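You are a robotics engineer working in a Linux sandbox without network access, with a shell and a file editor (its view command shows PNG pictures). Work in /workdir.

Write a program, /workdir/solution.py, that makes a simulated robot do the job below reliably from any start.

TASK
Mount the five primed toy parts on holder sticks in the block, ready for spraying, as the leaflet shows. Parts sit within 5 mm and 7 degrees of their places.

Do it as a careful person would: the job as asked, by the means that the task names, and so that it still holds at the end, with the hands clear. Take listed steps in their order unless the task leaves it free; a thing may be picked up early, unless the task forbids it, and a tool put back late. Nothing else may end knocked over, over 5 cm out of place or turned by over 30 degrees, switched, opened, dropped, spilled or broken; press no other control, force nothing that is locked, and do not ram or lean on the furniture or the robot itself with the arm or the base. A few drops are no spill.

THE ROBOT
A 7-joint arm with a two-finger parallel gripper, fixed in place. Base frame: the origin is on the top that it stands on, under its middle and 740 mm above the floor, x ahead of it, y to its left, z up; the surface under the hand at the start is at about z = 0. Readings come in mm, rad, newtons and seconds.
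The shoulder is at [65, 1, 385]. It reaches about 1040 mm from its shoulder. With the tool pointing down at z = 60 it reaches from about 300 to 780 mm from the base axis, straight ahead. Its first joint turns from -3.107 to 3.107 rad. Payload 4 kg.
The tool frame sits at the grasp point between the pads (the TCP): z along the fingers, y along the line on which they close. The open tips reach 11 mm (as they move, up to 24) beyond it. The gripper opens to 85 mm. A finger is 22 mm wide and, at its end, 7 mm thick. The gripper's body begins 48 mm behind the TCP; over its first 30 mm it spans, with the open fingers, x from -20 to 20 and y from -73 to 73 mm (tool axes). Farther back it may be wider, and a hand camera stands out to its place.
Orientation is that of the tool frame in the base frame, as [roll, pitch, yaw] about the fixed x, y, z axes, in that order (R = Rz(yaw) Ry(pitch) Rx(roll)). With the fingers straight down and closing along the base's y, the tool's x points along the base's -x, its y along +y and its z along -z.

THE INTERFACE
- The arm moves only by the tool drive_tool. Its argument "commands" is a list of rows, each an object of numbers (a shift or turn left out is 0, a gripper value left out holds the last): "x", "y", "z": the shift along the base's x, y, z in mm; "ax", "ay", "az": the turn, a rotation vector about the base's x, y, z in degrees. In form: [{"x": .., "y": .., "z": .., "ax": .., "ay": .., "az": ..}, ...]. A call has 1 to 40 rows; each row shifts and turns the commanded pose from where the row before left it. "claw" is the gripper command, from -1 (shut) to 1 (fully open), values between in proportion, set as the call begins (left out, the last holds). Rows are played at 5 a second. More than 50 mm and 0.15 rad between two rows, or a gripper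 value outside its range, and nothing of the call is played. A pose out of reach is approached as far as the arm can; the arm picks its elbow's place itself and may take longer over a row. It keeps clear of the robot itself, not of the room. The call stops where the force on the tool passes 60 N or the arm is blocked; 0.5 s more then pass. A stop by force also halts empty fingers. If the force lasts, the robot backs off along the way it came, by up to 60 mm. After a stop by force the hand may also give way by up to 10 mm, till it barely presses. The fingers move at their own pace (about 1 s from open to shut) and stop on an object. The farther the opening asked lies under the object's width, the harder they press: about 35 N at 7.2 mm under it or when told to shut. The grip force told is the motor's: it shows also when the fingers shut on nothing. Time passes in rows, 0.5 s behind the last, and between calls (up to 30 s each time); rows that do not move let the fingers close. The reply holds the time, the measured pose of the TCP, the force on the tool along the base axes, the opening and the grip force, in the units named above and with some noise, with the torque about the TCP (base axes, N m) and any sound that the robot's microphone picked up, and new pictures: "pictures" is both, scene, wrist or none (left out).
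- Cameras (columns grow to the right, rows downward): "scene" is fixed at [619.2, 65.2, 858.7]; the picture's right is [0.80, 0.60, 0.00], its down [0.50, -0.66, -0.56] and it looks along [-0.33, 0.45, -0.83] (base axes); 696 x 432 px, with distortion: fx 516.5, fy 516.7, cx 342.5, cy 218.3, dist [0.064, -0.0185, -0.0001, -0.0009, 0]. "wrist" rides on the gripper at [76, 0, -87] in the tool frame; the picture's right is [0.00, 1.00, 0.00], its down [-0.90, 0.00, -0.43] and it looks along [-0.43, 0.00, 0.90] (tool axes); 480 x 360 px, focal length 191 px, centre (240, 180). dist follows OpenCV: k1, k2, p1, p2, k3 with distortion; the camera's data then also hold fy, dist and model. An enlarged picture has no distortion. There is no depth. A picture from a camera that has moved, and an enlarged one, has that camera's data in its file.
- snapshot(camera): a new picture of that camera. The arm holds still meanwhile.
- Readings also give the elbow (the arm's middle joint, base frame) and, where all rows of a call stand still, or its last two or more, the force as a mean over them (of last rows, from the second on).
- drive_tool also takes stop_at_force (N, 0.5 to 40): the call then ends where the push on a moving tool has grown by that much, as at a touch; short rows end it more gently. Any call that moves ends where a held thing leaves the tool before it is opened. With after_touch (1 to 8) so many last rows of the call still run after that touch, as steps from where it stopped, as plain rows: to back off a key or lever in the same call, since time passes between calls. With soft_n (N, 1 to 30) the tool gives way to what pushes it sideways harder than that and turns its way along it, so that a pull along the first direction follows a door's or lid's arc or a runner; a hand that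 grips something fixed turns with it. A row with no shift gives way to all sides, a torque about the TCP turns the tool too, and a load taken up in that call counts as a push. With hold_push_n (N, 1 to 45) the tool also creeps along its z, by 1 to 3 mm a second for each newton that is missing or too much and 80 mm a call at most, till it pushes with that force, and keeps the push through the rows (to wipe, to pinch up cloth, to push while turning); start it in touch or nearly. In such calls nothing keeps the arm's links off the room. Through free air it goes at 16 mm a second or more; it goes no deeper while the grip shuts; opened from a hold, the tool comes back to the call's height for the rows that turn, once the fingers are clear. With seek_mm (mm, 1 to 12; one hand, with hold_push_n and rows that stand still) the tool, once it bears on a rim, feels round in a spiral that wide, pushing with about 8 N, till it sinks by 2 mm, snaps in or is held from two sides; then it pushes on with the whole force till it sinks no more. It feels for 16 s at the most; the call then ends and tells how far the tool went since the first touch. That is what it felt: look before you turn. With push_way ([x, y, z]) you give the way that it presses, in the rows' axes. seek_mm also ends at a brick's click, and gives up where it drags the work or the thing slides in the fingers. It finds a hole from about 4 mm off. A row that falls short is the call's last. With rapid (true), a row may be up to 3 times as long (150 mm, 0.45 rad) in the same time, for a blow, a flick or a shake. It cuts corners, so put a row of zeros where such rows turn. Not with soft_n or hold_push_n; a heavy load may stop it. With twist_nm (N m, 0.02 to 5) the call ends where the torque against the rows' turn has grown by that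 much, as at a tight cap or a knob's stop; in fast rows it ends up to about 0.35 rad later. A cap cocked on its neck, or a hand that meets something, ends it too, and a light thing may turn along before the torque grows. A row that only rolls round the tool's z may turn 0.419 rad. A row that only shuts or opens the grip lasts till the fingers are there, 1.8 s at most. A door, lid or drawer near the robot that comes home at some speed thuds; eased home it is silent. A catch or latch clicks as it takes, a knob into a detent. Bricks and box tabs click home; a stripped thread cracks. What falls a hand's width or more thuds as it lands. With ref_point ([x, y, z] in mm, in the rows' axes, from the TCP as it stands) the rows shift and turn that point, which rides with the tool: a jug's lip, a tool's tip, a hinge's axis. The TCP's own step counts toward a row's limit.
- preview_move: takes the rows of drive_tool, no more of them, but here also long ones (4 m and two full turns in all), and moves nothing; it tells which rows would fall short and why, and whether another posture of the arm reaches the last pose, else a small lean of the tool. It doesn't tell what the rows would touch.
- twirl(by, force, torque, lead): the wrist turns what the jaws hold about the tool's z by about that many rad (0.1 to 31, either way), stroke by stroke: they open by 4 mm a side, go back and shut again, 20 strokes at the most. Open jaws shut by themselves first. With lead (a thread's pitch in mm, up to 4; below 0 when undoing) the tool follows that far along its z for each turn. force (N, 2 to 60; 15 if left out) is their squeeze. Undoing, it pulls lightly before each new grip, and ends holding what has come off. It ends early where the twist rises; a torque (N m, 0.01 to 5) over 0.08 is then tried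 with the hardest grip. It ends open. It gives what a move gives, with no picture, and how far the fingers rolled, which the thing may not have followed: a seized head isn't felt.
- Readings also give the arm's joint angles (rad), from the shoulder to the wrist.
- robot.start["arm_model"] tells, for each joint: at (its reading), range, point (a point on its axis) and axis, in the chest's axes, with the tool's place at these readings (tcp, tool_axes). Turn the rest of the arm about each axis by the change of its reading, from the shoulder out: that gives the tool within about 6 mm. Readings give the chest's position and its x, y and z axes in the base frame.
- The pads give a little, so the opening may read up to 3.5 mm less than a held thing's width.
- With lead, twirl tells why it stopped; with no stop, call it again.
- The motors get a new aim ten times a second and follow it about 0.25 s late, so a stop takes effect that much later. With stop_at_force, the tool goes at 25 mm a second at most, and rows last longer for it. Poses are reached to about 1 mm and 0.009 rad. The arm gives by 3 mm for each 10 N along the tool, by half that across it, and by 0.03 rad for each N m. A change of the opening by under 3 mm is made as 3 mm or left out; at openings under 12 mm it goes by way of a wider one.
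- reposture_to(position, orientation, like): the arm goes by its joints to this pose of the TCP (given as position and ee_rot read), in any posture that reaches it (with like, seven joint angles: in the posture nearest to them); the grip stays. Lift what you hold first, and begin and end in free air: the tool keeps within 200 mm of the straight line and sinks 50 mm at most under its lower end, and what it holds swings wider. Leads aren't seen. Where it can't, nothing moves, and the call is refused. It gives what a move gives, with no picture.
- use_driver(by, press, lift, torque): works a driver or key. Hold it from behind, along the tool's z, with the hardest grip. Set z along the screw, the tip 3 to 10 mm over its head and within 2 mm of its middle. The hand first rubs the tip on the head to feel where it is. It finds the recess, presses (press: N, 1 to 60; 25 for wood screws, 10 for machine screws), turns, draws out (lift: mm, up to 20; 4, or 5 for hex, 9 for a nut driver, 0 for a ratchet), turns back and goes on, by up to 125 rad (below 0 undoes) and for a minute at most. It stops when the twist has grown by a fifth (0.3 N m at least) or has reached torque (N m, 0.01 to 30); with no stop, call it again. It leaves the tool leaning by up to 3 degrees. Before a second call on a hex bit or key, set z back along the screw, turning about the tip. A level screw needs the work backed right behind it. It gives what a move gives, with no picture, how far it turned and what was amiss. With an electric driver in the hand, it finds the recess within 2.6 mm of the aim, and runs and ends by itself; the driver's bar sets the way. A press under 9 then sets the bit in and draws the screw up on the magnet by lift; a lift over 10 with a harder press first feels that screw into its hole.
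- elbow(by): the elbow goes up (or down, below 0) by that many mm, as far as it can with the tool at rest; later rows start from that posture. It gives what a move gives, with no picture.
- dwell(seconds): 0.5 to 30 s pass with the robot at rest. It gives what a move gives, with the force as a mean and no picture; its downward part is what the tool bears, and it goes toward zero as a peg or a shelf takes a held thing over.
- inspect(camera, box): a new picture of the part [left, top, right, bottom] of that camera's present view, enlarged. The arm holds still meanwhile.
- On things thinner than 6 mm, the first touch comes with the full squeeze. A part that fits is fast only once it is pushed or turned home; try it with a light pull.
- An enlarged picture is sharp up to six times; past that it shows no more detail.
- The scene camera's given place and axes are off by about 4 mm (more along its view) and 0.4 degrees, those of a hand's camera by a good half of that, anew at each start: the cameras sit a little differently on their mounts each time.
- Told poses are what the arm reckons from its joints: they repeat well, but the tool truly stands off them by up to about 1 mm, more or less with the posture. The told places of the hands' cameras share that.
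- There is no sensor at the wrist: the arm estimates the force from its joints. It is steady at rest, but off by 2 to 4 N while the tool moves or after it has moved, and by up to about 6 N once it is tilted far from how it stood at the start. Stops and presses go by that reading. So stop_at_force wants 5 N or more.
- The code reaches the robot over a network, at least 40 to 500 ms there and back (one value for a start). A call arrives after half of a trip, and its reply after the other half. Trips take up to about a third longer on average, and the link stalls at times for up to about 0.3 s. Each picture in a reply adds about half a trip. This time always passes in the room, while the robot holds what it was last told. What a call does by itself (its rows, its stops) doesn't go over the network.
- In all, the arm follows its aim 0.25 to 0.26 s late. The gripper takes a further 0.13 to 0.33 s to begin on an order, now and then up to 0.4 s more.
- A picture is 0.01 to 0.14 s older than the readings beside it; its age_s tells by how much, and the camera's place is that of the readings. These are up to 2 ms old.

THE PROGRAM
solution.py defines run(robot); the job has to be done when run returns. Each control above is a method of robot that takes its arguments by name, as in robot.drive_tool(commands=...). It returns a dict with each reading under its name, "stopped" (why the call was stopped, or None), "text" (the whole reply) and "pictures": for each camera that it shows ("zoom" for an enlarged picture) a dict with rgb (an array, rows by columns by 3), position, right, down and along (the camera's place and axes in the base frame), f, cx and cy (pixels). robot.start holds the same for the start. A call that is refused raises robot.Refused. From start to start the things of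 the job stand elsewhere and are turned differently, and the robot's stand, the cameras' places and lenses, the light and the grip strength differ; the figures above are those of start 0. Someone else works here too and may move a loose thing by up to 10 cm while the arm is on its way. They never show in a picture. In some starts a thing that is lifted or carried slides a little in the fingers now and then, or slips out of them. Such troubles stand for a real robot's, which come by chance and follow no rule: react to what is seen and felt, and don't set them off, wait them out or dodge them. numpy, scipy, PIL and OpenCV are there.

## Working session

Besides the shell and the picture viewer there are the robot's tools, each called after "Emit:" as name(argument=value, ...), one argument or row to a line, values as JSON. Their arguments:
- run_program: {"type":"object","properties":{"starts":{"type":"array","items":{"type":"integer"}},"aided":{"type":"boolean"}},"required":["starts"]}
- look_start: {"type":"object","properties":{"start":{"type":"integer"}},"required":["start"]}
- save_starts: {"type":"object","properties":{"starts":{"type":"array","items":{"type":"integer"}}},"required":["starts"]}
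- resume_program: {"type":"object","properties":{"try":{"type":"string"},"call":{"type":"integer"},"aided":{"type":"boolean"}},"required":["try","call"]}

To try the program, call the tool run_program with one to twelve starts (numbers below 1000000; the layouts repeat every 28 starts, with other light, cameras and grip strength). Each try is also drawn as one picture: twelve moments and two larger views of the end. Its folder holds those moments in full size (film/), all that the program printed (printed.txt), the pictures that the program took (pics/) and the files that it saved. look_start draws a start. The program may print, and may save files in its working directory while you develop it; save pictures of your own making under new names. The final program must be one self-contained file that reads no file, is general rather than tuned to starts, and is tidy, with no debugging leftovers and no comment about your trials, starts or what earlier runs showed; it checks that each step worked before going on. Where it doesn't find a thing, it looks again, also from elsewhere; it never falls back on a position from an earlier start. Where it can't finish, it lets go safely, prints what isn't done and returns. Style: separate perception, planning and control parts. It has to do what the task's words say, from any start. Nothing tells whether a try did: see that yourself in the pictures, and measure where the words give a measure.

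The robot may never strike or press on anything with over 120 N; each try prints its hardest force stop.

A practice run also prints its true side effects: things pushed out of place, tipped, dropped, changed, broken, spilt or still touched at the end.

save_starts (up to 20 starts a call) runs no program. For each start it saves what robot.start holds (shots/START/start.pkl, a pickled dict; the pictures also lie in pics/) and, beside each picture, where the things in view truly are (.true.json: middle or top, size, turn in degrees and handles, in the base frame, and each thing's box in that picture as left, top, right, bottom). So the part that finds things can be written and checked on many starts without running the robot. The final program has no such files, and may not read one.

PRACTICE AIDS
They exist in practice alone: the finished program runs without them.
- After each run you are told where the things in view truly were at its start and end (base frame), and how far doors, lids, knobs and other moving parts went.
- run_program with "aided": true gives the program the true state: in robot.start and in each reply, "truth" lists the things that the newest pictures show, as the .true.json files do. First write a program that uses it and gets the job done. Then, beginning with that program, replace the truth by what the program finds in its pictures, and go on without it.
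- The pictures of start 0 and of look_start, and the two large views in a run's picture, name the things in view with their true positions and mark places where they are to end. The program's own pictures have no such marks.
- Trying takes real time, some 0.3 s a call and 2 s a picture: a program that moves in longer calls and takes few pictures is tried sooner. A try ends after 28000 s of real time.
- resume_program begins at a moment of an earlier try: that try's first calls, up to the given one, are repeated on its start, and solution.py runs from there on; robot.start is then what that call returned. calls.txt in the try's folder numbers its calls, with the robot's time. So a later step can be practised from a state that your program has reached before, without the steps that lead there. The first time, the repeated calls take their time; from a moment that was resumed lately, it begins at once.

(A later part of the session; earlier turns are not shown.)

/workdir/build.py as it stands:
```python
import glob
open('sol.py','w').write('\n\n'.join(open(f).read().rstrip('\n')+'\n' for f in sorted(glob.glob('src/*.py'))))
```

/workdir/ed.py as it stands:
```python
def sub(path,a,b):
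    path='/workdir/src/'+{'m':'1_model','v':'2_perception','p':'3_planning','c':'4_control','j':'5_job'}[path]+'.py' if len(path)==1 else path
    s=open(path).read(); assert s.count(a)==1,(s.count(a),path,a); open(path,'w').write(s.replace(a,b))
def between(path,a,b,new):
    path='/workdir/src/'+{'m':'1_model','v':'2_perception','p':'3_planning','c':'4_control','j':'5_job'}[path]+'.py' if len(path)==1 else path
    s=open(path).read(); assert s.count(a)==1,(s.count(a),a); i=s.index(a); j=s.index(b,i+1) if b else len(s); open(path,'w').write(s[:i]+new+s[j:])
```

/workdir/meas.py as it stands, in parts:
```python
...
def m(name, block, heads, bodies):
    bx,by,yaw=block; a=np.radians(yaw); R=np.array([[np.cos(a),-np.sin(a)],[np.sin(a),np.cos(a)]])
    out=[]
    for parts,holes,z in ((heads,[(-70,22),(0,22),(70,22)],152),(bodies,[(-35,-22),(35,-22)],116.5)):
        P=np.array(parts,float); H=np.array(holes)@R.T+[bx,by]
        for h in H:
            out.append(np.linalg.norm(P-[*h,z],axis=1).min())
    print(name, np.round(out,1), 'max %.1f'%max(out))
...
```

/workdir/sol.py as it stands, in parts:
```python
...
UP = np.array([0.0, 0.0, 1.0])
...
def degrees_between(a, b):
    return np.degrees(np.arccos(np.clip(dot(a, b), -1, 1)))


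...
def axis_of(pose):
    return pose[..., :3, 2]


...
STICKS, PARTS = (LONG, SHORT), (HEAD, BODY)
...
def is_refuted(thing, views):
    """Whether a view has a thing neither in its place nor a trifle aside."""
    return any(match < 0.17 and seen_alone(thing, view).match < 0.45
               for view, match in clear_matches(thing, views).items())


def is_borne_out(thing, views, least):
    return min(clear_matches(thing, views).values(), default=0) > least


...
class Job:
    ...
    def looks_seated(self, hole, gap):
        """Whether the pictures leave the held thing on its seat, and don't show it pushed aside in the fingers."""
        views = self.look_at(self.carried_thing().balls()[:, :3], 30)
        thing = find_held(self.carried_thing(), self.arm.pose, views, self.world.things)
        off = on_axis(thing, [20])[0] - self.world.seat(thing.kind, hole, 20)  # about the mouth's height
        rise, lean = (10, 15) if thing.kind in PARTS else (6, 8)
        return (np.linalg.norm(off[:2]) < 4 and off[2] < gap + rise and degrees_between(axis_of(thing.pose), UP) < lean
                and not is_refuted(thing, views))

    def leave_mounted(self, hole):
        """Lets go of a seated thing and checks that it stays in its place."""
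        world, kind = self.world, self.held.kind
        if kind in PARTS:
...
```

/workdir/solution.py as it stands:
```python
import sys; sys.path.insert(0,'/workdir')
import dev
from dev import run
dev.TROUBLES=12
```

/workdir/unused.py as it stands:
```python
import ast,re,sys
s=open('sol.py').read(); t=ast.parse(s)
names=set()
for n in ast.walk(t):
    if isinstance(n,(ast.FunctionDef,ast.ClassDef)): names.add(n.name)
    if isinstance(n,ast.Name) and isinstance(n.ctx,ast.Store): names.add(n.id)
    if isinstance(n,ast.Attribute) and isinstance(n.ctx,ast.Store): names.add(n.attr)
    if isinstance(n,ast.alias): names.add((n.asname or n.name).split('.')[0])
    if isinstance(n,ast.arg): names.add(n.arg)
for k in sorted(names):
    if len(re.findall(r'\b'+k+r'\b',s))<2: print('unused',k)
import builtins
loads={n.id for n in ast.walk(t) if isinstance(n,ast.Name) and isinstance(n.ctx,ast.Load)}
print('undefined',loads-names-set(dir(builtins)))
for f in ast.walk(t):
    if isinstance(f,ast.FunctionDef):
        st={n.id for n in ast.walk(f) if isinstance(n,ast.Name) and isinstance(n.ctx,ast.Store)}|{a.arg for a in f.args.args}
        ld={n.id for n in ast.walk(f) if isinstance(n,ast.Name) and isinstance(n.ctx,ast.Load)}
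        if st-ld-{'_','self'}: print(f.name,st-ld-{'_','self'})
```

```bash
cd /workdir && sed -n 330,690p src/2_perception.py
```

```text
def evidence_for(thing, views, others=()):
    """What speaks for a turned thing's pose. Its marks are faint, so they count apart from its silhouette."""
    match, shown = match_of(Thing(thing.kind.unmarked, thing.pose), views, others)
    return shown * (match - 0.2) + 0.4 * mark_match(thing.kind, thing.pose[None], views)[0]


def seen_alone(thing, view, others=()):
    """A thing where one view sees it. That may be a place of its own, as the cameras differ a bit."""
    seen = Thing(thing.kind, thing.pose)
    fit({seen: Play((2, 2, 2), (0, 0, 0))}, [view], (2, 1, 0.7), others)
    return seen


def evidence_for_tilt(part, views, others):
    return sum(evidence_for(seen_alone(part, view, others), [view], others) for view in views)


def turned_about(pose, pivot, vectors):
    return pose_of(pivot, turn(vectors)) @ shifted(pose, -pivot)


def best_of_each_tilt(guesses):
    return sorted({axis_of(g.pose).tobytes(): g for g in reversed(guesses)}.values(), key=lambda g: -g.match)


def retilted(part, views, others=()):
    """A part with its tilt searched anew. It is nearly a ball, so a fit alone may come to rest at a wrong tilt."""
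    kind, centre, nudges = part.kind, part.middle + axis_of(part.pose), np.vstack([np.zeros(3), np.eye(3), -np.eye(3)])
    coarse, fine = (turned_about(part.pose, centre, np.radians(grid(30, pitch)) @ part.pose[:3, :3].T)
                    for pitch in (5, 1))
    poses = [guess.pose for guess in best_of_each_tilt(sweep(kind.unmarked, coarse, nudges, views, 0.8, keep=60))[:3]]
    poses += [fine[mark_match(kind, fine, [view]).argmax()] for view in views]
    guesses = [Thing(kind, pose) for pose in poses]
    for guess in guesses:
        fit({guess: free_play(guess, 2, 5)}, views, (2, 1.5, 1, 0.7), others)
    return max([part] + guesses, key=lambda guess: evidence_for_tilt(guess, views, others) + 0.1 * (guess is part))


def find_board(views):
    """The board is sought where it is in front of the arm and within its reach."""
    places = grid(900, 25)
    places = places[(places[:, 0] > 100) & (abs(np.linalg.norm(places, axis=1) - 560) < 280)]
    guesses = sweep(BOARD, pose_of(UP * BOARD_TOP, all_round(4, 180)), places, views, 12, keep=10)
    best_fit(guesses, views, (25, 15, 8, 4, 2), Play((15, 15, 3), (0.3, 0.3, 10)))
    return max(guesses, key=lambda guess: guess.evidence)


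def refound_board(board, views):
    """The board found again within some cm, and not mistaken for the table's edge beside it."""
    poses = board.pose @ pose_of(rotation=yawed(np.radians(np.arange(-4, 5))))
    return best_fit(sweep(BOARD, poses, grid(72, 4), views, 3, keep=4), views, (5, 3, 2))


def tints(spots, views, board):
    """How the colour at each spot differs from the board's, in each view; not a number where it is hidden."""
    wood, steps = carried(board.pose, grid((320, 130), 20)), []
    for view in views:
        seen = view.sees(wood)
        step = view.colour_at(spots) - np.median(view.colour_at(wood[seen] if seen.any() else wood), 0)
        steps.append(np.where(view.sees(spots)[..., None] & (seen.sum() > 20), step, np.nan))
    return np.array(steps)


def find_block(views, board, former=None):
    """The block is redder than the board. It is taken to have turned by less than a right angle since it was seen."""
    places = carried(board.pose, grid((380, 200), 8, [BLOCK_TOP - BOARD_TOP]))
    redness = tints(places[:, None] + grid(24, 12), views, board)[..., 1]
    red_share = (redness > 0.09).sum((0, 2)) / (np.isfinite(redness).sum((0, 2)) + 5)
    turns = all_round(6)
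    if former:
        turns = turns[turns[:, :, 0] @ former.pose[:3, 0] > 0]
    reddest = places[np.argsort(-red_share)[:400]]
    guesses = spaced(sweep(BLOCK, pose_of(rotation=turns), reddest, views, 4, keep=30), 15)[:3]
    if not former:
        guesses += [Thing(BLOCK, guess.pose @ HALF_TURN) for guess in guesses]
    return best_fit(guesses, views, (12, 8, 4, 2, 1))


def apparent_shift(block, view):
    """How far from its place one view alone sees the block."""
    seen = sweep(BLOCK, [block.pose], grid(30, 2), [view], 3)[0]
    fit({seen: Play((5, 5, 5), (0, 0, 2))}, [view], (6, 4, 2, 1))
    return seen.middle - block.middle


def shift_camera(view, apparent):
    """Moves a view's camera so that what it saw shifted by that much is seen in its place."""
    view.camera.pose = view.camera.pose @ pose_of(-apparent @ view.pose[:3, :3])


def calibrate_hand_camera(block, views):
    """Fits the hand camera's mount, and the block that it returns, to views from several sides. Each of them sees the
    block shifted by as much as the camera is off, and those shifts give the fit its start."""
    camera, shifts = views[0].camera, [apparent_shift(block, view) for view in views] + [np.zeros(3)]
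    slopes = [np.c_[np.eye(3)[:, :2], -view.pose[:3, :3]] for view in views] + [0.2 * np.eye(5)[2:]]
    moves = np.linalg.lstsq(np.vstack(slopes), np.concatenate(shifts), rcond=None)[0]
    block, camera.pose = Thing(BLOCK, shifted(block.pose, [*moves[:2], 0])), camera.pose @ pose_of(moves[2:])
    fit({block: ON_THE_LEVEL, camera: HAND_CAMERA_PLAY}, views, (6, 4, 3, 2))
    block = best_fit([block, Thing(BLOCK, block.pose @ HALF_TURN)], views, (2, 1))
    fit({block: ON_THE_LEVEL, camera: HAND_CAMERA_PLAY}, views, (2, 1, 1, 0.7))
    return block


def calibrate_scene_camera(world, wide, close):
    """Fits the scene camera's mount to a wide view of the board and a close one of the block, whose place is known."""
    shift_camera(close, apparent_shift(world.block, close))
    fit({world.block: FIXED, close.camera: SCENE_CAMERA_PLAY}, [close], (5, 3, 2))
    fit({world.block: FIXED, world.board: Play((2, 2, 0), (0, 0, 0.3)), close.camera: SCENE_CAMERA_PLAY}, [wide, close],
        (8, 5, 3, 2, 1, 1))


def find_leaflet(views, board):
    """The leaflet is a sheet that faces the first view, paler than the board and not darker."""
    def merits(things):
        face = carried(LEAFLET.solid.frame, grid((200, 140), 40) + [0, 148, 0])
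        steps = tints(carried(np.array([t.pose for t in things]), face), views, board)
        paper = ((steps[..., 0] > -0.08) & (steps[..., 2] < -0.2)).sum((0, 2))
        return paper / (np.isfinite(steps[..., 0]).sum((0, 2)) + 10) + [t.match for t in things]

    turns = all_round(4)
    turns = turns[turns[:, :, 1] @ unit((board.middle - views[0].eye) * [1, 1, 0]) > 0.1]
    guesses = sweep(LEAFLET, pose_of(board.middle * [1, 1, 0], turns), grid(510, 15), views, 8, keep=200)
    guesses = [guesses[i] for i in np.argsort(-merits(guesses))[:10]]
    best_fit(guesses, views, (15, 10, 6, 4, 2), LEAFLET_PLAY)
    return guesses[merits(guesses).argmax()]


def round_spots(views, world, known):
    """Places on the board and the table round it that hold a pale ball of a part's size, and aren't yet explained."""
    spots = []
    for tile in carried(world.board.pose, grid((480, 160), 160)):
        places = tile + grid(80, 5) @ world.board.pose[:3, :3].T
        places[:, 2] = world.floor_at(places) - 3
        spots += sweep(BALL, [pose_of(tile)], places - tile, views, 2.5, keep=40)
    spots = [s for s in spots if min(slab.solid.distance(s.middle) for slab in (world.block, world.leaflet)) > 12
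             and all(np.linalg.norm(s.middle - thing.middle) > 25 for thing in known if thing.kind in PARTS)]
    spots = [s for s in spaced(spots, 30)[:12] if s.match > 0.25]
    for spot in spots:
        fit({spot: Play((5, 5, 5), (0, 0, 0))}, views, (5, 3), known)
    return [s.middle for s in spots if whiteness(s.middle, views, world.board) is not None]


def whiteness(middle, views, board):
    """Above zero for the bodies' warm white, below it for the heads' grey, None for other colours."""
    steps = tints(middle + grid(6, 6) + UP * 5, views, board).reshape(-1, 3)
    steps = steps[steps[:, 2] < -0.18]
    if len(steps) < 5:
        return None
    brightness, _, yellow = np.median(steps, 0)
    return float(np.clip(brightness - 0.06 + 3 * (yellow + 0.365), -0.1, 0.1))


def socket_darkness(part, views):
    """From -1 to 1: whether a part's socket, where it faces a camera, looks darker than the foot round it."""
    spots, votes = carried(part.pose, np.vstack([[0, 0, 0], circle(10.5, 0, 6)[0]])), []
    for view in views:
        if dot(unit(spots[0] - view.eye), axis_of(part.pose)) > 0.3 and view.sees(spots).all():
            brightness = view.colour_at(spots)[:, 0]
            votes.append(np.clip((np.median(brightness[1:]) - brightness[0]) / 0.1 - 1, -1, 1))
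    return np.mean(votes) if votes else 0.0


def identify_part(middle, views, world, kinds=PARTS, white=0.0, others=()):
    """The kind and the pose that best explain a ball at a place: upright unless the pictures say otherwise."""
    tilts = np.concatenate([all_round(20) @ pitched(np.radians(tilt)) for tilt in (35, 70, 100, 125)])
    options = []
    for kind in kinds:
        colour = white if kind is BODY else -white
        upright = sweep(kind, [pose_of(middle * [1, 1, 0] + UP * world.floor_at(middle))], grid(6, 2), views, 1.5)[0]
        fit({upright: Play((5, 5, 0.7), (0, 0, 0))}, views, (4, 2, 1), others)
        options.append((upright.match + colour + 0.06, upright))
        if upright.match < 0.7:
            poses = pose_of(middle - tilts[:, :, 2] * (kind.waist + 1), tilts)
            guesses = best_of_each_tilt(sweep(kind, poses, grid(2.5, 2.5, (-2.5, 0, 2.5)), views, 1.5, keep=40))
            for guess in sorted(guesses, key=lambda g: -g.match - 0.1 * socket_darkness(g, views))[:3]:
                fit({guess: free_play(guess, 5, 20)}, views, (5, 3, 2, 1), others)
                if degrees_between(axis_of(guess.pose), UP) > 12:
                    options.append((guess.match + colour + 0.1 * socket_darkness(guess, views), guess))
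    part = max(options, key=lambda option: option[0])[1]
    return retilted(part, views, others) if degrees_between(axis_of(part.pose), UP) > 12 else part


def cork_spots(views, world, known):
    """Places on the board and the table round it that are as red as a cork, and aren't yet explained."""
    spots = carried(world.board.pose, grid((560, 240), 3))
    spots[:, 2] = world.floor_at(spots) + 11
    spots = spots[(world.block.solid.distance(spots) > 12) & (world.leaflet.solid.distance(spots) > 6)]
    for ball in balls_of(known):
        spots = spots[np.linalg.norm(spots - ball[:3], axis=1) > ball[3] + 3]
    redness = np.clip(tints(spots, views, world.board)[..., 1], 0, 0.3)
    redness = np.nansum(redness, 0) / (np.isfinite(redness).sum(0) + 0.3)
    spots, redness, found = spots[redness > 0.08], redness[redness > 0.08], []
    while len(spots) and len(found) < 10:
        best = max(KDTree(spots).query_ball_point(spots, 8), key=lambda near: redness[near].sum())
        if redness[best].sum() < 1.2:
            break
        found.append(np.average(spots[best], 0, redness[best]))
        far = np.linalg.norm(spots - found[-1], axis=1) > 18
        spots, redness = spots[far], redness[far]
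    return found


def on_axis(thing, heights):
    return carried(thing.pose, np.outer(heights, UP))


def rod_contrast(stick, heights, views):
    """The colour of a stick's rod at some heights, less the colour beside it."""
    points, steps = on_axis(stick, heights), [np.zeros(3)]
    for view in views:
        aside = 8 * view.across(points, axis_of(stick.pose))
        step = view.colour_at(points) - (view.colour_at(points + aside) + view.colour_at(points - aside)) / 2
        steps += list(step[view.sees(points)])
    return np.median(steps, 0)


def is_stick_coloured(stick, views, board):
    """Whether a stick's cork is redder than the board, and its rod isn't."""
    cork, rod = (tints(on_axis(stick, stick.kind.length - depths), views, board)[..., 1]
                 for depths in (np.arange(4, 15, 2), np.arange(34, 64, 3)))
    return 2 * (cork > 0.1).sum() > (cork <= 0.1).sum() and (rod < 0.07).sum() > (rod >= 0.07).sum()


def likeliest(sticks, world, others):
    """The best match, though not one that is sunk into its floor or into other things."""
    def merit(stick):
        balls = stick.balls()
        sunk = (world.floor_at(balls[:, :3]) + balls[:, 3] - balls[:, 2])[[0, -3]].max()
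        return stick.match - 0.05 * max(sunk - 1.5, 0) - overlaps(stick, others)

    return max(sticks, key=merit)


def fitted(things, views, others):
    for thing in things:
        fit({thing: free_play(thing, 4, 3)}, views, (3, 2, 1.5, 1), others)
    return things


def resloped(stick, views, world, others):
    """A lying stick with its slope searched anew: it may lie flat on its floor, or with either end on something."""
    kind, axis = stick.kind, axis_of(stick.pose)
    cork = on_axis(stick, [kind.length - 11])[0]
    rotations = yawed(np.arctan2(axis[1], axis[0]) + np.radians(range(-8, 9, 2))) @ pitched(kind.lying_tilt)
    axes = rotations[:, :, 2]
    feet = (cork - axes * (kind.length - 11)) * [1, 1, 0] + np.outer(world.floor_at(cork) + kind.depth_under(axes), UP)
    guesses = sweep(kind, pose_of(feet, rotations), grid(8, 2), views, 1.2, keep=2)
    best_fit(guesses, views, (3, 2, 1), others=others)
    if max(guess.match for guess in guesses + [stick]) < 0.42:
        poses = turned_about(stick.pose, cork, np.radians(grid((24, 8), 4)[:, :2]) @ [unit(np.cross(axis, UP)), UP])
        guesses += fitted(sweep(kind, poses, grid(6, 3, range(-6, 13, 3)), views, 1.5, keep=3), views, others)
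    best = likeliest(guesses, world, others)
    return likeliest([Thing(kind, best.pose, best.match - 0.03, best.shown), stick], world, others)


def identify_stick(cork, views, world, others):
    """A lying stick with its cork at a place, as a long and as a short one, with a bonus for the likelier."""
    def lying(kind, rotations):
        return pose_of(cork - rotations[:, :, 2] * (kind.length - 11), rotations)

    rough = sweep(SHORT, lying(SHORT, all_round(5) @ pitched(np.pi / 2)), grid(3, 3), views, 2.5)[0]
    turns = np.concatenate([yawed(np.radians([-3, 0, 3])) @ rough.pose[:3, :3] @ pitched(dip) for dip in (0, -0.06)])
    long, short = fitted([sweep(kind, lying(kind, turns), grid(4, 2, (-2, 0, 2)), views, 1.2)[0] for kind in STICKS],
                         views, others)
    if short.match < 0.38 or overlaps(short, others):
        turns = np.concatenate([all_round(5) @ pitched(np.radians(tilt)) for tilt in range(72, 109, 9)])
        guesses = sweep(SHORT, lying(SHORT, turns), grid(8, 4, range(-4, 17, 5)), views, 2, keep=30)
        short = likeliest([short] + fitted(best_of_each_tilt(guesses)[:6], views, others), world, others)
    short = resloped(short, views, world, others)
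    lengthened = Thing(LONG, short.pose @ pose_of(UP * (SHORT.length - LONG.length)))
    long = likeliest([long] + fitted([lengthened], views, others), world, others)
    bonus = 0.3 * longness(long, short, views)
    return [(long, bonus), (short, -bonus)]


def longness(long, short, views):
    """Of two guesses for one stick: above zero if its rod goes on to the long one's end, else below."""
    heights = np.arange(4, 32, 3)
    end, rest = (rod_contrast(long, heights + begin, views) for begin in (0, LONG.length - SHORT.length + 16))
    goes_on = np.clip(end @ rest / (rest @ rest + 1e-6), 0, 1)
    return np.clip(goes_on - 0.5 + 2 * (long.match / max(short.match, 0.1) - 0.88), -0.7, 0.7)


def sticks_at_block(kind, views, world, others):
    """The best matches for a stick that lies on the block or leans on it."""
    block, guesses = world.block, []
    places = carried(block.pose, grid((210, 150), 4)) * [1, 1, 0]
    floors, distances = world.floor_at(places), block.solid.distance(places + UP * (BLOCK_TOP - 10))
    for tilt in [kind.lying_tilt] + [np.radians(90 + way * slope) for way in (-1, 1) for slope in range(21, 66, 6)]:
        beside = (floors < BLOCK_TOP) & (distances < 50 * abs(np.tan(tilt)) + 10)
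        near = (floors == BLOCK_TOP) if tilt == kind.lying_tilt else beside
        for rotation in all_round(6) @ pitched(tilt):
            axis = rotation[:, 2]
            pose = pose_of(-axis * [1, 1, 0] * kind.length * (axis[2] < 0) + UP * kind.depth_under(axis), rotation)
            shifts, balls = places[near] + np.outer(floors[near], UP), Thing(kind, pose).balls()[::2]
            gaps = (block.solid.distance(balls[:, :3] + shifts[:, None]) - balls[:, 3]).min(1)
            guesses += sweep(kind, [pose], shifts[abs(gaps) < 2.5], views, 2.5)
    guesses = sorted(guesses, key=lambda guess: -guess.match)[:24]
    for guess in guesses:
        fit({guess: free_play(guess, 4, 4)}, views, (4, 3, 2, 1), others)
    return spaced([guess for guess in guesses if guess.shown > 0.8], 20)


def caught_at_seat(seated, views, others):
    """The best match for a thing that has fallen onto its seat. The higher up it has stuck, the more it may lean."""
    kind, guesses = seated.kind, []
    depth, pitch = (HOLE_DEPTH, 2) if kind in STICKS else (CORK_LENGTH, 6)
    mouth = on_axis(seated, [depth])[0]
    for lift in np.arange(0, depth - 2, 3):
        tilts = np.radians(grid(30 * pitch / (depth - lift), pitch))
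        guesses += sweep(kind, turned_about(shifted(seated.pose, UP * lift), mouth, tilts), grid(2, 2), views, 1.5)
    guesses = fitted(sorted(guesses, key=lambda guess: -guess.match)[:3], views, others)
    return max(guesses, key=lambda guess: guess.evidence)


def find_rack(board, sticks):
    """The rack's frame in the board's: with x towards the far end, and with the lanes where the sticks lie."""
    along, across, _ = carried(inverse(board.pose), [stick.middle for stick in sticks]).T
    aside = np.median((across + LANE / 2) % LANE - LANE / 2)
    return pose_of((0, aside, 0), yawed(np.pi * (np.median(along) > 0)))


def racked(thing, views, world, others):
    """A stick that lies in a lane of the rack, fitted anew as the saddles hold it. Any other thing stays as it is."""
    if thing.kind in PARTS or world.rack is None:
        return thing
    rack = world.board.pose @ world.rack
    lane = round(carried(inverse(rack), [thing.middle])[0, 1] / LANE)
    bedded = Thing(thing.kind, rack @ pose_of((RACK_END, lane * LANE, RACK_HEIGHT), pitched(-np.pi / 2)))
    if not is_near(thing, bedded, 9, 7):
        return thing
    others = [other for other in others if other is not thing]
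    fit({bedded: Play((3, 2, 0.3), (0, 0, 1), rack[:3, :3])}, views, (4, 2, 1.5, 1), others)
    return bedded if bedded.match > 0.78 * thing.match else thing


def follow(thing, views, others=()):
    """A thing found again within a few mm of where it was."""
    guesses = [Thing(thing.kind, thing.pose), sweep(thing.kind, [thing.pose], grid(6, 2), views, 1.2)[0]]
    best_fit(guesses, views, (3, 2, 1, 0.7), free_play(thing, 2, 1.5), [t for t in others if t is not thing])
    return max(guesses, key=lambda guess: guess.evidence)


def held_play(tool, scale=1.0, may_turn=True):
    """A held thing slides between the pads and turns about the closing line, and hardly otherwise."""
    return Play((2 * scale, 0.8, 2 * scale), (1, 2 * scale * may_turn, 1), tool[:3, :3])


def shows_tilt(view, thing):
    """Whether a view can tell a held thing's slight turn from the cameras' errors. A stick's cork alone can't."""
    heights = seen_outline(thing, view)[0] @ axis_of(thing.pose)
    return thing.kind in PARTS or (len(heights) > 0 and np.ptp(heights) > CORK_LENGTH + 10)


def slid_guesses(thing, tool, views, angles, across):
    """The best matches for a held thing that has turned between the pads by one of the angles, and slid."""
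    kind, axis, closing, guesses = thing.kind, axis_of(thing.pose), tool[:3, 1], []
    pivot = place_of(thing.pose) + axis * dot(place_of(tool) + axis_of(tool) * 10 - place_of(thing.pose), axis)
    for pose in turned_about(thing.pose, pivot, np.outer(np.radians(angles), closing)):
        plane = np.array([axis_of(pose), unit(np.cross(closing, axis_of(pose))), closing])
        shifts = grid((78 if kind in STICKS else 12, across), 3) @ plane
```

View /workdir/runs/057_start235/o055_find_held.jpg

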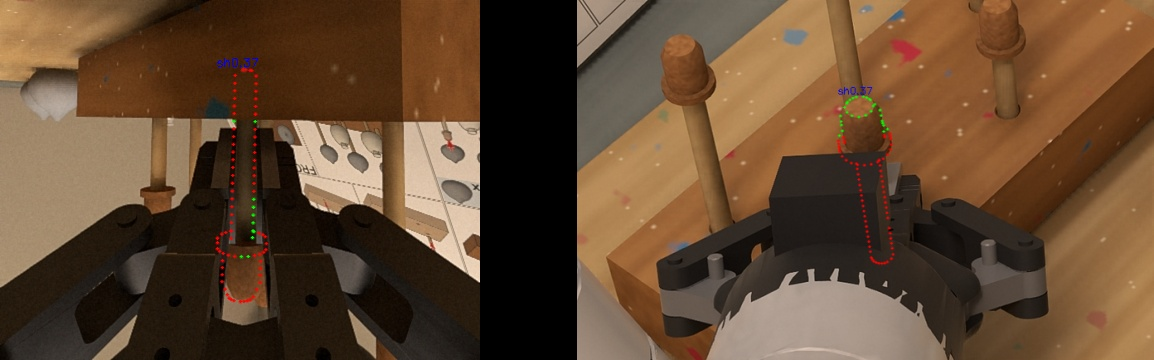

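```bash
cd /workdir && cat > t44.py <<'E'
import glob,re
for f in sorted(glob.glob('runs/0[345]*/log.txt')):
    L=[l for l in open(f) if re.search('push |find_held|follow|PRINT|book',l)]
    for i,l in enumerate(L[:-2]):
        if 'push True' in l and 'find_held' in L[i+1] and 'follow' not in L[i+2]:
            print(f[5:-8],L[i+1].strip()[:170],'||',L[i+2].strip()[:60])
E
python3 t44.py
```

```text
031_start11 463     find_held short@[429.2 350.2  64.3]t0.3m0.50s0.7 moved [ 0.3  0.  -0.1] 0.2deg per view [[0.15, 0.12], [0.55, 0.56]] o079_find_held || 471     find_held short@[430.  350.   96.8]t1.0m0.49s1.1 mov
031_start11 485     find_held short@[429.  349.6  64.3]t1.1m0.50s0.7 moved [ 0.3 -0.3 -0. ] 1.1deg per view [[0.1, 0.11], [0.55, 0.58]] o082_find_held || 491     find_held short@[428.9 350.   96.5]t0.3m0.49s1.1 mov
031_start11 547     find_held short@[428.1 349.9  64.7]t0.1m0.45s0.7 moved [ 0.3 -0.3  0.1] 0.2deg per view [[0.04, 0.11], [0.53, 0.55]] o101_find_held || 552     find_held short@[428.  349.9  96.7]t0.4m0.52s1.1 mov
033_start24 379     find_held short@[329.8 527.1  83. ]t19.1m0.26s0.4 moved [-5.1  5.7 10.7] 19.4deg per view [[0.1, 0.08], [0.26, 0.32]] o050_find_held || 385     find_held short@[335.2 521.7  95.7]t1.4m0.59s0.4 mov
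033_start57 261     find_held long @[413.1 407.2 104.3]t1.8m0.65s0.8 moved [1.  0.9 0.9] 1.5deg per view [[0.53, 0.13], [0.62, 0.69]] o028_find_held || 267     find_held long @[411.6 406.3 134.5]t0.5m0.63s1.2 mov
034_start52 656     find_held long @[302.8 567.8 104.1]t1.9m0.67s0.9 moved [0.7 0.8 2.1] 1.7deg per view [[0.52, 0.14], [0.66, 0.72]] o078_find_held || 659 PRINT Trouble: the long stick doesn't go onto its seat
037_start118 589     find_held short@[507.4  35.2  63.5]t93.7m0.48s0.5 moved [-1.8 13.3 -9.7] 93.6deg per view [[0.48, 0.52], [0.0, 0.0]] o048_find_held || 598     find_held short@[508.2  21.2  96. ]t0.3m0.74s0.3 mov
037_start139 1625     find_held body@[576.1  24.4 109.7]t0.5m0.45s1.5 moved [-1.1  0.4 -0.3] 0.5deg per view [[0.16, 0.72], [0.72, 0.76]] o256_find_held || 1640     find_held body@[575.9  25.1 134.4]t0.3m0.45s1.4 mov
037_start143 1039     find_held head@[ 482.4 -194.3  145.9]t38.3m0.65s1.3 moved [ 0.8  0.5 -0.1] 38.4deg per view [[0.77, 0.74], [0.47, 0.52]] o112_find_held || 1050     find_held head@[ 482.8 -197.4  168.8]t38.8m0.59s1.2
037_start143 1084     find_held head@[ 480.3 -195.8  144.9]t50.9m0.56s1.5 moved [ 0.4 -0.1  0.3] 50.9deg per view [[0.5, 0.76], [0.63, 0.72]] o119_find_held || 1097     find_held head@[ 480.7 -200.8  169.4]t46.0m0.49s1.5
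057_start235 512     find_held short@[430.5 352.4  70.8]t0.4m0.37s0.4 moved [ 0.4  0.3 -0.4] 0.4deg per view [[0.01, 0.12], [0.52, 0.3]] o055_find_held || 520     find_held short@[430.9 352.3  97.4]t1.2m0.42s0.5 mov
057_start235 641     find_held short@[429.1 353.3  74.3]t0.6m0.46s0.6 moved [-0.4  0.5  0.3] 0.7deg per view [[-0.01, 0.14], [0.59, 0.48]] o084_find_held || 649     find_held short@[429.5 353.5  97.4]t0.6m0.50s0.7 mov
```

```bash
cd /workdir && python3 - <<'E'
from ed import *
sub('j','''        rise, lean = (10, 15) if thing.kind in PARTS else (6, 8)
        return (np.linalg.norm(off[:2]) < 4 and off[2] < gap + rise and degrees_between(axis_of(thing.pose), UP) < lean
                and not is_refuted(thing, views))
''','''        rise, lean = (10, 15) if thing.kind in PARTS else (6, 8)
        if np.linalg.norm(off[:2]) > 4 or off[2] > gap + rise or degrees_between(axis_of(thing.pose), UP) > lean:
            return False
        if thing.kind in STICKS and is_borne_out(thing, views[1:], self.CLEAR):
            return True  # the hand camera sees only a sliver of a seated stick
        return not is_refuted(thing, views)
''')
E
python3 build.py; cp sol.py solution.py; python3 unused.py; awk 'length>120' src/*.py; rm -rf src_bak14; cp -r src src_bak14; md5sum sol.py solution.py final_solution.py; cat src/4_control.py; cat meas.py
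```

```text
undefined {'trouble'}
35041cf6af6b50e22300bb689d736136  sol.py
35041cf6af6b50e22300bb689d736136  solution.py
30f40b5519268cf5c76f8b68a1cc96ed  final_solution.py
# ======================================================================================================================
# Control
# ======================================================================================================================

class Trouble(Exception):
    """A step didn't work out."""


class Arm:
    """Moves the arm and the fingers, and keeps their latest readings."""

    def __init__(self, robot):
        self.robot = robot
        self.kinematics = Kinematics(robot.start)
        self.read(robot.start)

    def read(self, reply):
        self.pose = pose_of(reply["position"], Rotation.from_euler("xyz", reply["ee_rot"]).as_matrix())
        self.angles = np.array(reply["joint angles"])
        self.opening, self.stopped, self.force = reply["opening"], reply["stopped"], np.linalg.norm(reply["force"])

    def glide(self, target, pace=20.0, **options):
        """Goes straight to a pose nearby, by `pace` mm a row. Returns whether nothing stopped it."""
        shift, rotation = pose_error(self.pose, target)
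        count = int(min(max(np.linalg.norm(shift) / pace, np.linalg.norm(rotation) / 0.08) + 1, 38))
        row = dict(zip(("x", "y", "z", "ax", "ay", "az"), map(float, np.r_[shift, np.degrees(rotation)] / count)))
        self.read(self.robot.drive_tool(commands=[row] * count + [{"x": 0.0}], **options))
        return not self.stopped

    def settle(self, target):
        """Goes to a pose nearby and corrects what is left, but not against a touch. Returns whether it got there."""
        for _ in range(3):
            if self.force > 10 or not self.glide(target):
                return False
            shift, rotation = map(np.linalg.norm, pose_error(self.pose, target))
            if shift < 0.4 and rotation < 0.006:
                break
        return shift < 2.5 and rotation < 0.025

    def swing(self, angles, splits=2):
        """Moves the joints straight to the angles: in halves if that is refused, and by rows where a short piece is.
        Returns whether it got there."""
        pose = self.kinematics.forward(angles)[0]
        try:
            self.read(self.robot.reposture_to(position=place_of(pose).tolist(), like=angles.tolist(),
                                              orientation=Rotation.from_matrix(pose[:3, :3]).as_euler("xyz").tolist()))
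        except self.robot.Refused:
            if not splits:
                return self.glide(pose) and abs(self.angles - angles).max() < 0.6
            return self.swing((self.angles + angles) / 2, splits - 1) and self.swing(angles, splits - 1)
        return not self.stopped

    def open_to(self, width):
        self.read(self.robot.drive_tool(commands=[{"x": 0.0}], claw=float(np.clip(width / 42.5 - 1, -1, 1))))

    def solids(self):
        """The hand and the arm as boxes."""
        fingers, rest = hand_boxes(self.opening)
        boxes = [b.grown(1.5).moved(self.pose) for b in fingers + rest + [HAND_CAMERA_BOX]]
        joints = [self.kinematics.shoulder, *self.kinematics.links(self.angles)[1:]]
        for a, b in zip(joints, joints[1:]):
            frame = pose_of(a, aligning(UP, unit(b - a)))
            boxes.append(box((-55, 55), (-55, 55), (-45, np.linalg.norm(b - a) + 45), frame))
        return boxes + [ARM_BASE]


class Eyes:
    """Takes pictures with the two cameras."""

    def __init__(self, robot, arm):
        self.robot, self.arm = robot, arm
        self.scene, self.wrist = Camera("scene"), Camera("wrist")
        self.wrist_mount = inverse(arm.pose) @ self.lens(self.wrist, as_at_start=True).told

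    def lens(self, camera, as_at_start=False):
        lens = Lens(self.robot.start["pictures"][camera.name], camera, self.arm.solids())
        if camera is self.wrist and not as_at_start:
            lens.told = self.arm.pose @ self.wrist_mount
        return lens

    def look(self, camera, points=None, margin=15.0):
        """A new picture, enlarged to show the points and some mm round them."""
        lens = self.lens(camera)
        if points is not None:
            pixels, rim = lens.project(points), margin / lens.pixel_size(points)[:, None]
            low, high = np.clip([(pixels - rim).min(0), (pixels + rim).max(0)], 0, lens.size)
            size = lens.size * max(((high - low) / lens.size).max(), 1 / 6)
            if size[0] < 0.93 * lens.size[0]:
                corner = np.clip((low + high - size) / 2, 0, lens.size - size)
                window = np.round([*corner, *corner + size]).astype(int).tolist()
                return View(self.robot.inspect(camera=camera.name, box=window)["pictures"]["zoom"], camera, lens.blinds)
        return View(self.robot.snapshot(camera=camera.name)["pictures"][camera.name], camera, lens.blinds)
"""usage: meas.py 'bx by yaw | x y z, ...(heads) | x y z, ... (bodies)' -> distance of each part from over its hole"""
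import sys, numpy as np
def m(name, block, heads, bodies):
    bx,by,yaw=block; a=np.radians(yaw); R=np.array([[np.cos(a),-np.sin(a)],[np.sin(a),np.cos(a)]])
    out=[]
    for parts,holes,z in ((heads,[(-70,22),(0,22),(70,22)],152),(bodies,[(-35,-22),(35,-22)],116.5)):
        P=np.array(parts,float); H=np.array(holes)@R.T+[bx,by]
        for h in H:
            out.append(np.linalg.norm(P-[*h,z],axis=1).min())
    print(name, np.round(out,1), 'max %.1f'%max(out))
if __name__=='__main__':
    m(200,(398,327,3),[(466,351,152),(396,351,152),(326,346,152)],[(364,303,117),(434,306,117)])
    m(201,(324,471,79),[(302,476,152),(316,543,152),(289,407,152)],[(340,433,117),(352,501,117)])
    m(202,(468,31,136),[(403,64,152),(503,-35,152),(453,15,152)],[(509,23,117),(458,72,117)])
    m(203,(397,248,-10),[(401,270,152),(331,283,152),(469,259,152)],[(428,220,117),(358,231,116)])
    m(204,(567,49,-91),[(589,49,152),(587,-21,152),(590,120,152)],[(546,84,117),(545,15,117)])
    m(205,(416,584,-97),[(445,651,152),(437,581,152),(429,512,152)],[(392,553,117),(399,621,117)])
```

Emit:
run_program(
  starts=[236,237,238,239,240,241],
)

```text
start 236: the program ran to its end; ended at 719 s after 523 calls; force stops 0; side effects: none; picture: runs/058_start236/film.png
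truly, at the start (base frame, mm): stick block middle [394.0, -41.0, 32.0], turned 149.0 degrees; long holder stick middle [712.0, -159.0, 25.0], turned -133.0 degrees; long holder stick middle [647.0, -230.0, 25.0], turned -133.0 degrees; long holder stick middle [582.0, -300.0, 25.0], turned -133.0 degrees; short holder stick middle [666.0, -182.0, 25.0], turned -133.0 degrees; short holder stick middle [601.0, -252.0, 25.0], turned -133.0 degrees; primed toy head middle [493.0, 94.0, 34.0], turned 83.0 degrees; primed toy head middle [219.0, 207.0, 16.0], turned 87.0 degrees; primed toy head middle [568.0, 18.0, 34.0], turned -176.0 degrees; primed toy body middle [272.0, 70.0, 37.0], turned -3.0 degrees; primed toy body middle [372.0, 203.0, 37.0], turned -14.0 degrees; work board middle [490.0, -90.0, 12.0], turned 137.0 degrees; spraying stand leaflet middle [272.0, -314.0, 133.0], turned 140.0 degrees
truly, at the end (base frame, mm): stick block middle [394.0, -41.0, 32.0], turned 149.0 degrees; long holder stick middle [383.0, -59.0, 87.0], turned 95.0 degrees; long holder stick middle [443.0, -96.0, 87.0], turned 104.0 degrees; long holder stick middle [323.0, -24.0, 87.0], turned 75.0 degrees; short holder stick middle [376.0, -4.0, 68.0], turned 125.0 degrees; short holder stick middle [436.0, -40.0, 68.0], turned 125.0 degrees; primed toy head middle [442.0, -96.0, 152.0], turned 105.0 degrees; primed toy head middle [323.0, -23.0, 152.0], turned 134.0 degrees; primed toy head middle [383.0, -59.0, 152.0], turned 83.0 degrees; primed toy body middle [376.0, -3.0, 116.0], turned 98.0 degrees; primed toy body middle [436.0, -40.0, 117.0], turned 97.0 degrees; work board middle [490.0, -90.0, 12.0], turned 137.0 degrees; spraying stand leaflet middle [272.0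, -314.0, 133.0], turned 140.0 degrees
Trouble: a long stick isn't where it was
A head sits askew.
All five parts are mounted.

start 237: the program ran to its end; ended at 601 s after 415 calls; force stops 0; side effects: none; picture: runs/058_start237/film.png
truly, at the start (base frame, mm): stick block middle [311.0, 438.0, 32.0], turned 89.0 degrees; long holder stick middle [436.0, 225.0, 25.0], turned 179.0 degrees; long holder stick middle [340.0, 228.0, 25.0], turned 179.0 degrees; long holder stick middle [244.0, 230.0, 25.0], turned 179.0 degrees; short holder stick middle [389.0, 246.0, 25.0], turned 179.0 degrees; short holder stick middle [293.0, 248.0, 25.0], turned 179.0 degrees; primed toy head middle [397.0, 409.0, 34.0], turned 169.0 degrees; primed toy head middle [454.0, 771.0, 34.0], turned 42.0 degrees; primed toy head middle [369.0, 648.0, 34.0], turned 88.0 degrees; primed toy body middle [371.0, 775.0, 37.0], turned 45.0 degrees; primed toy body middle [446.0, 530.0, 37.0], turned 120.0 degrees; spraying stand leaflet middle [34.0, 500.0, 133.0], turned 78.0 degrees
truly, at the end (base frame, mm): stick block middle [311.0, 438.0, 32.0], turned 89.0 degrees; long holder stick middle [290.0, 509.0, 87.0], turned -115.0 degrees; long holder stick middle [289.0, 439.0, 87.0], turned -55.0 degrees; long holder stick middle [287.0, 368.0, 87.0], turned -49.0 degrees; short holder stick middle [334.0, 473.0, 68.0], turned -35.0 degrees; short holder stick middle [332.0, 403.0, 68.0], turned -46.0 degrees; primed toy head middle [289.0, 440.0, 152.0], turned 108.0 degrees; primed toy head middle [288.0, 368.0, 152.0], turned 72.0 degrees; primed toy head middle [290.0, 509.0, 152.0], turned 68.0 degrees; primed toy body middle [332.0, 403.0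, 117.0], turned 135.0 degrees; primed toy body middle [333.0, 473.0, 117.0], turned 90.0 degrees; work board middle [341.0, 438.0, 12.0], turned 89.0 degrees; spraying stand leaflet middle [34.0, 500.0, 133.0], turned 78.0 degrees
truly, parts that move: teal mailer right inner wall turns from 90 (shut) to 0 (open) degrees: 0 at the start, 0 to 0 on the way, 0 at the end
All five parts are mounted.

start 238: the program ran to its end; ended at 689 s after 448 calls; force stops 0; side effects: none; picture: runs/058_start238/film.png
truly, at the start (base frame, mm): stick block middle [366.0, 466.0, 32.0], turned 89.0 degrees; long holder stick middle [491.0, 253.0, 25.0], turned 179.0 degrees; long holder stick middle [395.0, 255.0, 25.0], turned 179.0 degrees; long holder stick middle [299.0, 257.0, 25.0], turned 179.0 degrees; short holder stick middle [444.0, 273.0, 25.0], turned 179.0 degrees; short holder stick middle [348.0, 275.0, 25.0], turned 179.0 degrees; primed toy head middle [484.0, 501.0, 34.0], turned -1.0 degrees; primed toy head middle [331.0, 745.0, 34.0], turned -168.0 degrees; primed toy head middle [414.0, 621.0, 34.0], turned -137.0 degrees; primed toy body middle [509.0, 638.0, 37.0], turned 95.0 degrees; primed toy body middle [272.0, 584.0, 37.0], turned -10.0 degrees; spraying stand leaflet middle [102.0, 457.0, 133.0], turned 82.0 degrees
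truly, at the end (base frame, mm): stick block middle [366.0, 466.0, 32.0], turned 89.0 degrees; long holder stick middle [344.0, 466.0, 87.0], turned -125.0 degrees; long holder stick middle [346.0, 536.0, 87.0], turned -45.0 degrees; long holder stick middle [342.0, 396.0, 87.0], turned -55.0 degrees; short holder stick middle [387.0, 430.0, 68.0], turned -45.0 degrees; short holder stick middle [389.0, 500.0, 68.0], turned -47.0 degrees; primed toy head middle [346.0, 536.0, 152.0], turned -10.0 degrees; primed toy head middle [342.0, 396.0, 152.0], turned -178.0 degrees; primed toy head middle [344.0, 466.0, 152.0], turned -146.0 degrees; primed toy body middle [387.0, 430.0, 117.0], turned 144.0 degrees; primed toy body middle [389.0, 500.0, 117.0], turned -20.0 degrees; work board middle [396.0, 465.0, 12.0], turned 89.0 degrees; spraying stand leaflet middle [102.0, 457.0, 133.0], turned 82.0 degrees
truly, parts that move: teal mailer right inner wall turns from 90 (shut) to 0 (open) degrees: 0 at the start, 0 to 0 on the way, 0 at the end; teal mailer right wall top turns from 90 (shut) to 0 (open) degrees: 0 at the start, 0 to 0 on the way, 0 at the end; teal mailer right front ear turns from 90 (shut) to 0 (open) degrees: -0 at the start, -0 to -0 on the way, -0 at the end
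Trouble: the grip on the short stick failed at an opening of 18 mm
All five parts are mounted.

start 239: the program ran to its end; ended at 803 s after 451 calls; force stops 0; side effects: none; picture: runs/058_start239/film.png
truly, at the start (base frame, mm): stick block middle [273.0, 337.0, 32.0], turned 33.0 degrees; long holder stick middle [388.0, 162.0, 25.0], turned -179.0 degrees; long holder stick middle [292.0, 160.0, 25.0], turned -179.0 degrees; long holder stick middle [196.0, 159.0, 25.0], turned -179.0 degrees; short holder stick middle [340.0, 180.0, 25.0], turned -179.0 degrees; short holder stick middle [244.0, 179.0, 25.0], turned -179.0 degrees; primed toy head middle [423.0, 415.0, 34.0], turned -89.0 degrees; primed toy head middle [313.0, 677.0, 34.0], turned 8.0 degrees; primed toy head middle [401.0, 694.0, 34.0], turned 84.0 degrees; primed toy body middle [207.0, 514.0, 37.0], turned -112.0 degrees; primed toy body middle [195.0, 596.0, 37.0], turned -41.0 degrees; spraying stand leaflet middle [-28.0, 429.0, 133.0], turned 104.0 degrees; work board middle [285.0, 370.0, 12.0], turned 91.0 degrees
truly, at the end (base frame, mm): stick block middle [272.0, 338.0, 32.0], turned 33.0 degrees; long holder stick middle [318.0, 394.0, 87.0], turned -146.0 degrees; long holder stick middle [260.0, 356.0, 87.0], turned 135.0 degrees; long holder stick middle [202.0, 318.0, 87.0], turned -168.0 degrees; short holder stick middle [314.0, 338.0, 68.0], turned -65.0 degrees; short holder stick middle [255.0, 300.0, 68.0], turned -43.0 degrees; primed toy head middle [317.0, 395.0, 152.0], turned -69.0 degrees; primed toy head middle [260.0, 357.0, 152.0], turned -41.0 degrees; primed toy head middle [202.0, 318.0, 152.0], turned 49.0 degrees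; primed toy body middle [314.0, 338.0, 117.0], turned -61.0 degrees; primed toy body middle [255.0, 300.0, 117.0], turned -62.0 degrees; work board middle [285.0, 370.0, 12.0], turned 91.0 degrees; spraying stand leaflet middle [-28.0, 429.0, 133.0], turned 104.0 degrees
Trouble: a move fell short (None)
All five parts are mounted.

start 240: the program ran to its end; ended at 760 s after 513 calls; force stops 0; side effects: none; picture: runs/058_start240/film.png
truly, at the start (base frame, mm): stick block middle [353.0, 433.0, 32.0], turned 90.0 degrees; long holder stick middle [481.0, 222.0, 25.0], turned 180.0 degrees; long holder stick middle [385.0, 223.0, 25.0], turned 180.0 degrees; long holder stick middle [289.0, 224.0, 25.0], turned 180.0 degrees; short holder stick middle [433.0, 242.0, 25.0], turned 180.0 degrees; short holder stick middle [337.0, 242.0, 25.0], turned 180.0 degrees; primed toy head middle [480.0, 463.0, 34.0], turned -31.0 degrees; primed toy head middle [377.0, 608.0, 34.0], turned 58.0 degrees; primed toy head middle [272.0, 697.0, 34.0], turned 131.0 degrees; primed toy body middle [254.0, 424.0, 37.0], turned -38.0 degrees; primed toy body middle [357.0, 728.0, 37.0], turned 71.0 degrees; spraying stand leaflet middle [91.0, 479.0, 133.0], turned 95.0 degrees; work board middle [383.0, 433.0, 12.0], turned 90.0 degrees
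truly, at the end (base frame, mm): stick block middle [353.0, 433.0, 32.0], turned 90.0 degrees; long holder stick middle [331.0, 503.0, 87.0], turned -45.0 degrees; long holder stick middle [331.0, 432.0, 87.0], turned -44.0 degrees; long holder stick middle [329.0, 364.0, 87.0], turned -141.0 degrees; short holder stick middle [375.0, 467.0, 68.0], turned -45.0 degrees; short holder stick middle [374.0, 398.0, 68.0], turned -96.0 degrees; primed toy head middle [331.0, 503.0, 152.0], turned -9.0 degrees; primed toy head middle [330.0, 431.0, 152.0], turned 49.0 degrees; primed toy head middle [328.0, 365.0, 152.0], turned -39.0 degrees; primed toy body middle [375.0, 399.0, 117.0], turned -130.0 degrees; primed toy body middle [375.0, 466.0, 117.0], turned -177.0 degrees; work board middle [383.0, 433.0, 12.0], turned 90.0 degrees; spraying stand leaflet middle [91.0, 479.0, 133.0], turned 95.0 degrees
Trouble: the short stick has left the fingers
All five parts are mounted.

start 241: the program ran to its end; ended at 613 s after 412 calls; force stops 0; side effects: none; picture: runs/058_start241/film.png
truly, at the start (base frame, mm): stick block middle [365.0, 406.0, 32.0], turned 87.0 degrees; long holder stick middle [485.0, 190.0, 25.0], turned 177.0 degrees; long holder stick middle [389.0, 194.0, 25.0], turned 177.0 degrees; long holder stick middle [293.0, 199.0, 25.0], turned 177.0 degrees; short holder stick middle [438.0, 211.0, 25.0], turned 177.0 degrees; short holder stick middle [342.0, 216.0, 25.0], turned 177.0 degrees; primed toy head middle [511.0, 455.0, 34.0], turned -131.0 degrees; primed toy head middle [334.0, 691.0, 34.0], turned 87.0 degrees; primed toy head middle [488.0, 546.0, 34.0], turned -7.0 degrees; primed toy body middle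 [272.0, 524.0, 37.0], turned 174.0 degrees; primed toy body middle [298.0, 579.0, 37.0], turned 84.0 degrees; spraying stand leaflet middle [98.0, 451.0, 133.0], turned 93.0 degrees
truly, at the end (base frame, mm): stick block middle [365.0, 406.0, 32.0], turned 87.0 degrees; long holder stick middle [346.0, 476.0, 87.0], turned -55.0 degrees; long holder stick middle [343.0, 407.0, 87.0], turned -64.0 degrees; long holder stick middle [339.0, 336.0, 87.0], turned -64.0 degrees; short holder stick middle [389.0, 440.0, 68.0], turned -5.0 degrees; short holder stick middle [385.0, 369.0, 68.0], turned -5.0 degrees; primed toy head middle [345.0, 475.0, 152.0], turned -121.0 degrees; primed toy head middle [339.0, 335.0, 152.0], turned 87.0 degrees; primed toy head middle [343.0, 407.0, 152.0], turned 4.0 degrees; primed toy body middle [385.0, 369.0, 117.0], turned 66.0 degrees; primed toy body middle [389.0, 440.0, 117.0], turned 53.0 degrees; work board middle [395.0, 404.0, 12.0], turned 87.0 degrees; spraying stand leaflet middle [98.0, 451.0, 133.0], turned 93.0 degrees
All five parts are mounted.
```

```bash
cd /workdir && cp solution.py final_solution.py
python3 - <<'E'
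from meas import m
m(236,(394,-41,149),[(442,-96,152),(323,-23,152),(383,-59,152)],[(376,-3,116),(436,-40,117)])
m(237,(311,438,89),[(289,440,152),(288,368,152),(290,509,152)],[(332,403,117),(333,473,117)])
m(238,(366,466,89),[(346,536,152),(342,396,152),(344,466,152)],[(387,430,117),(389,500,117)])
m(239,(272,338,33),[(317,395,152),(260,357,152),(202,318,152)],[(314,338,117),(255,300,117)])
m(240,(353,433,90),[(331,503,152),(330,431,152),(328,365,152)],[(375,399,117),(375,466,117)])
m(241,(365,406,87),[(345,475,152),(339,335,152),(343,407,152)],[(385,369,117),(389,440,117)])
E
```

```text
236 [0.7 0.9 0.9 0.9 1.4] max 1.4
237 [0.5 1.6 0.7 0.7 0.9] max 1.6
238 [0.9 0.4 0.9 0.9 0.9] max 0.9
239 [0.8 0.5 1.8 0.8 1. ] max 1.8
240 [3.6 2.2 0.  1.1 2.1] max 3.6
241 [2.3 0.2 2.7 1.  0.6] max 2.7
```

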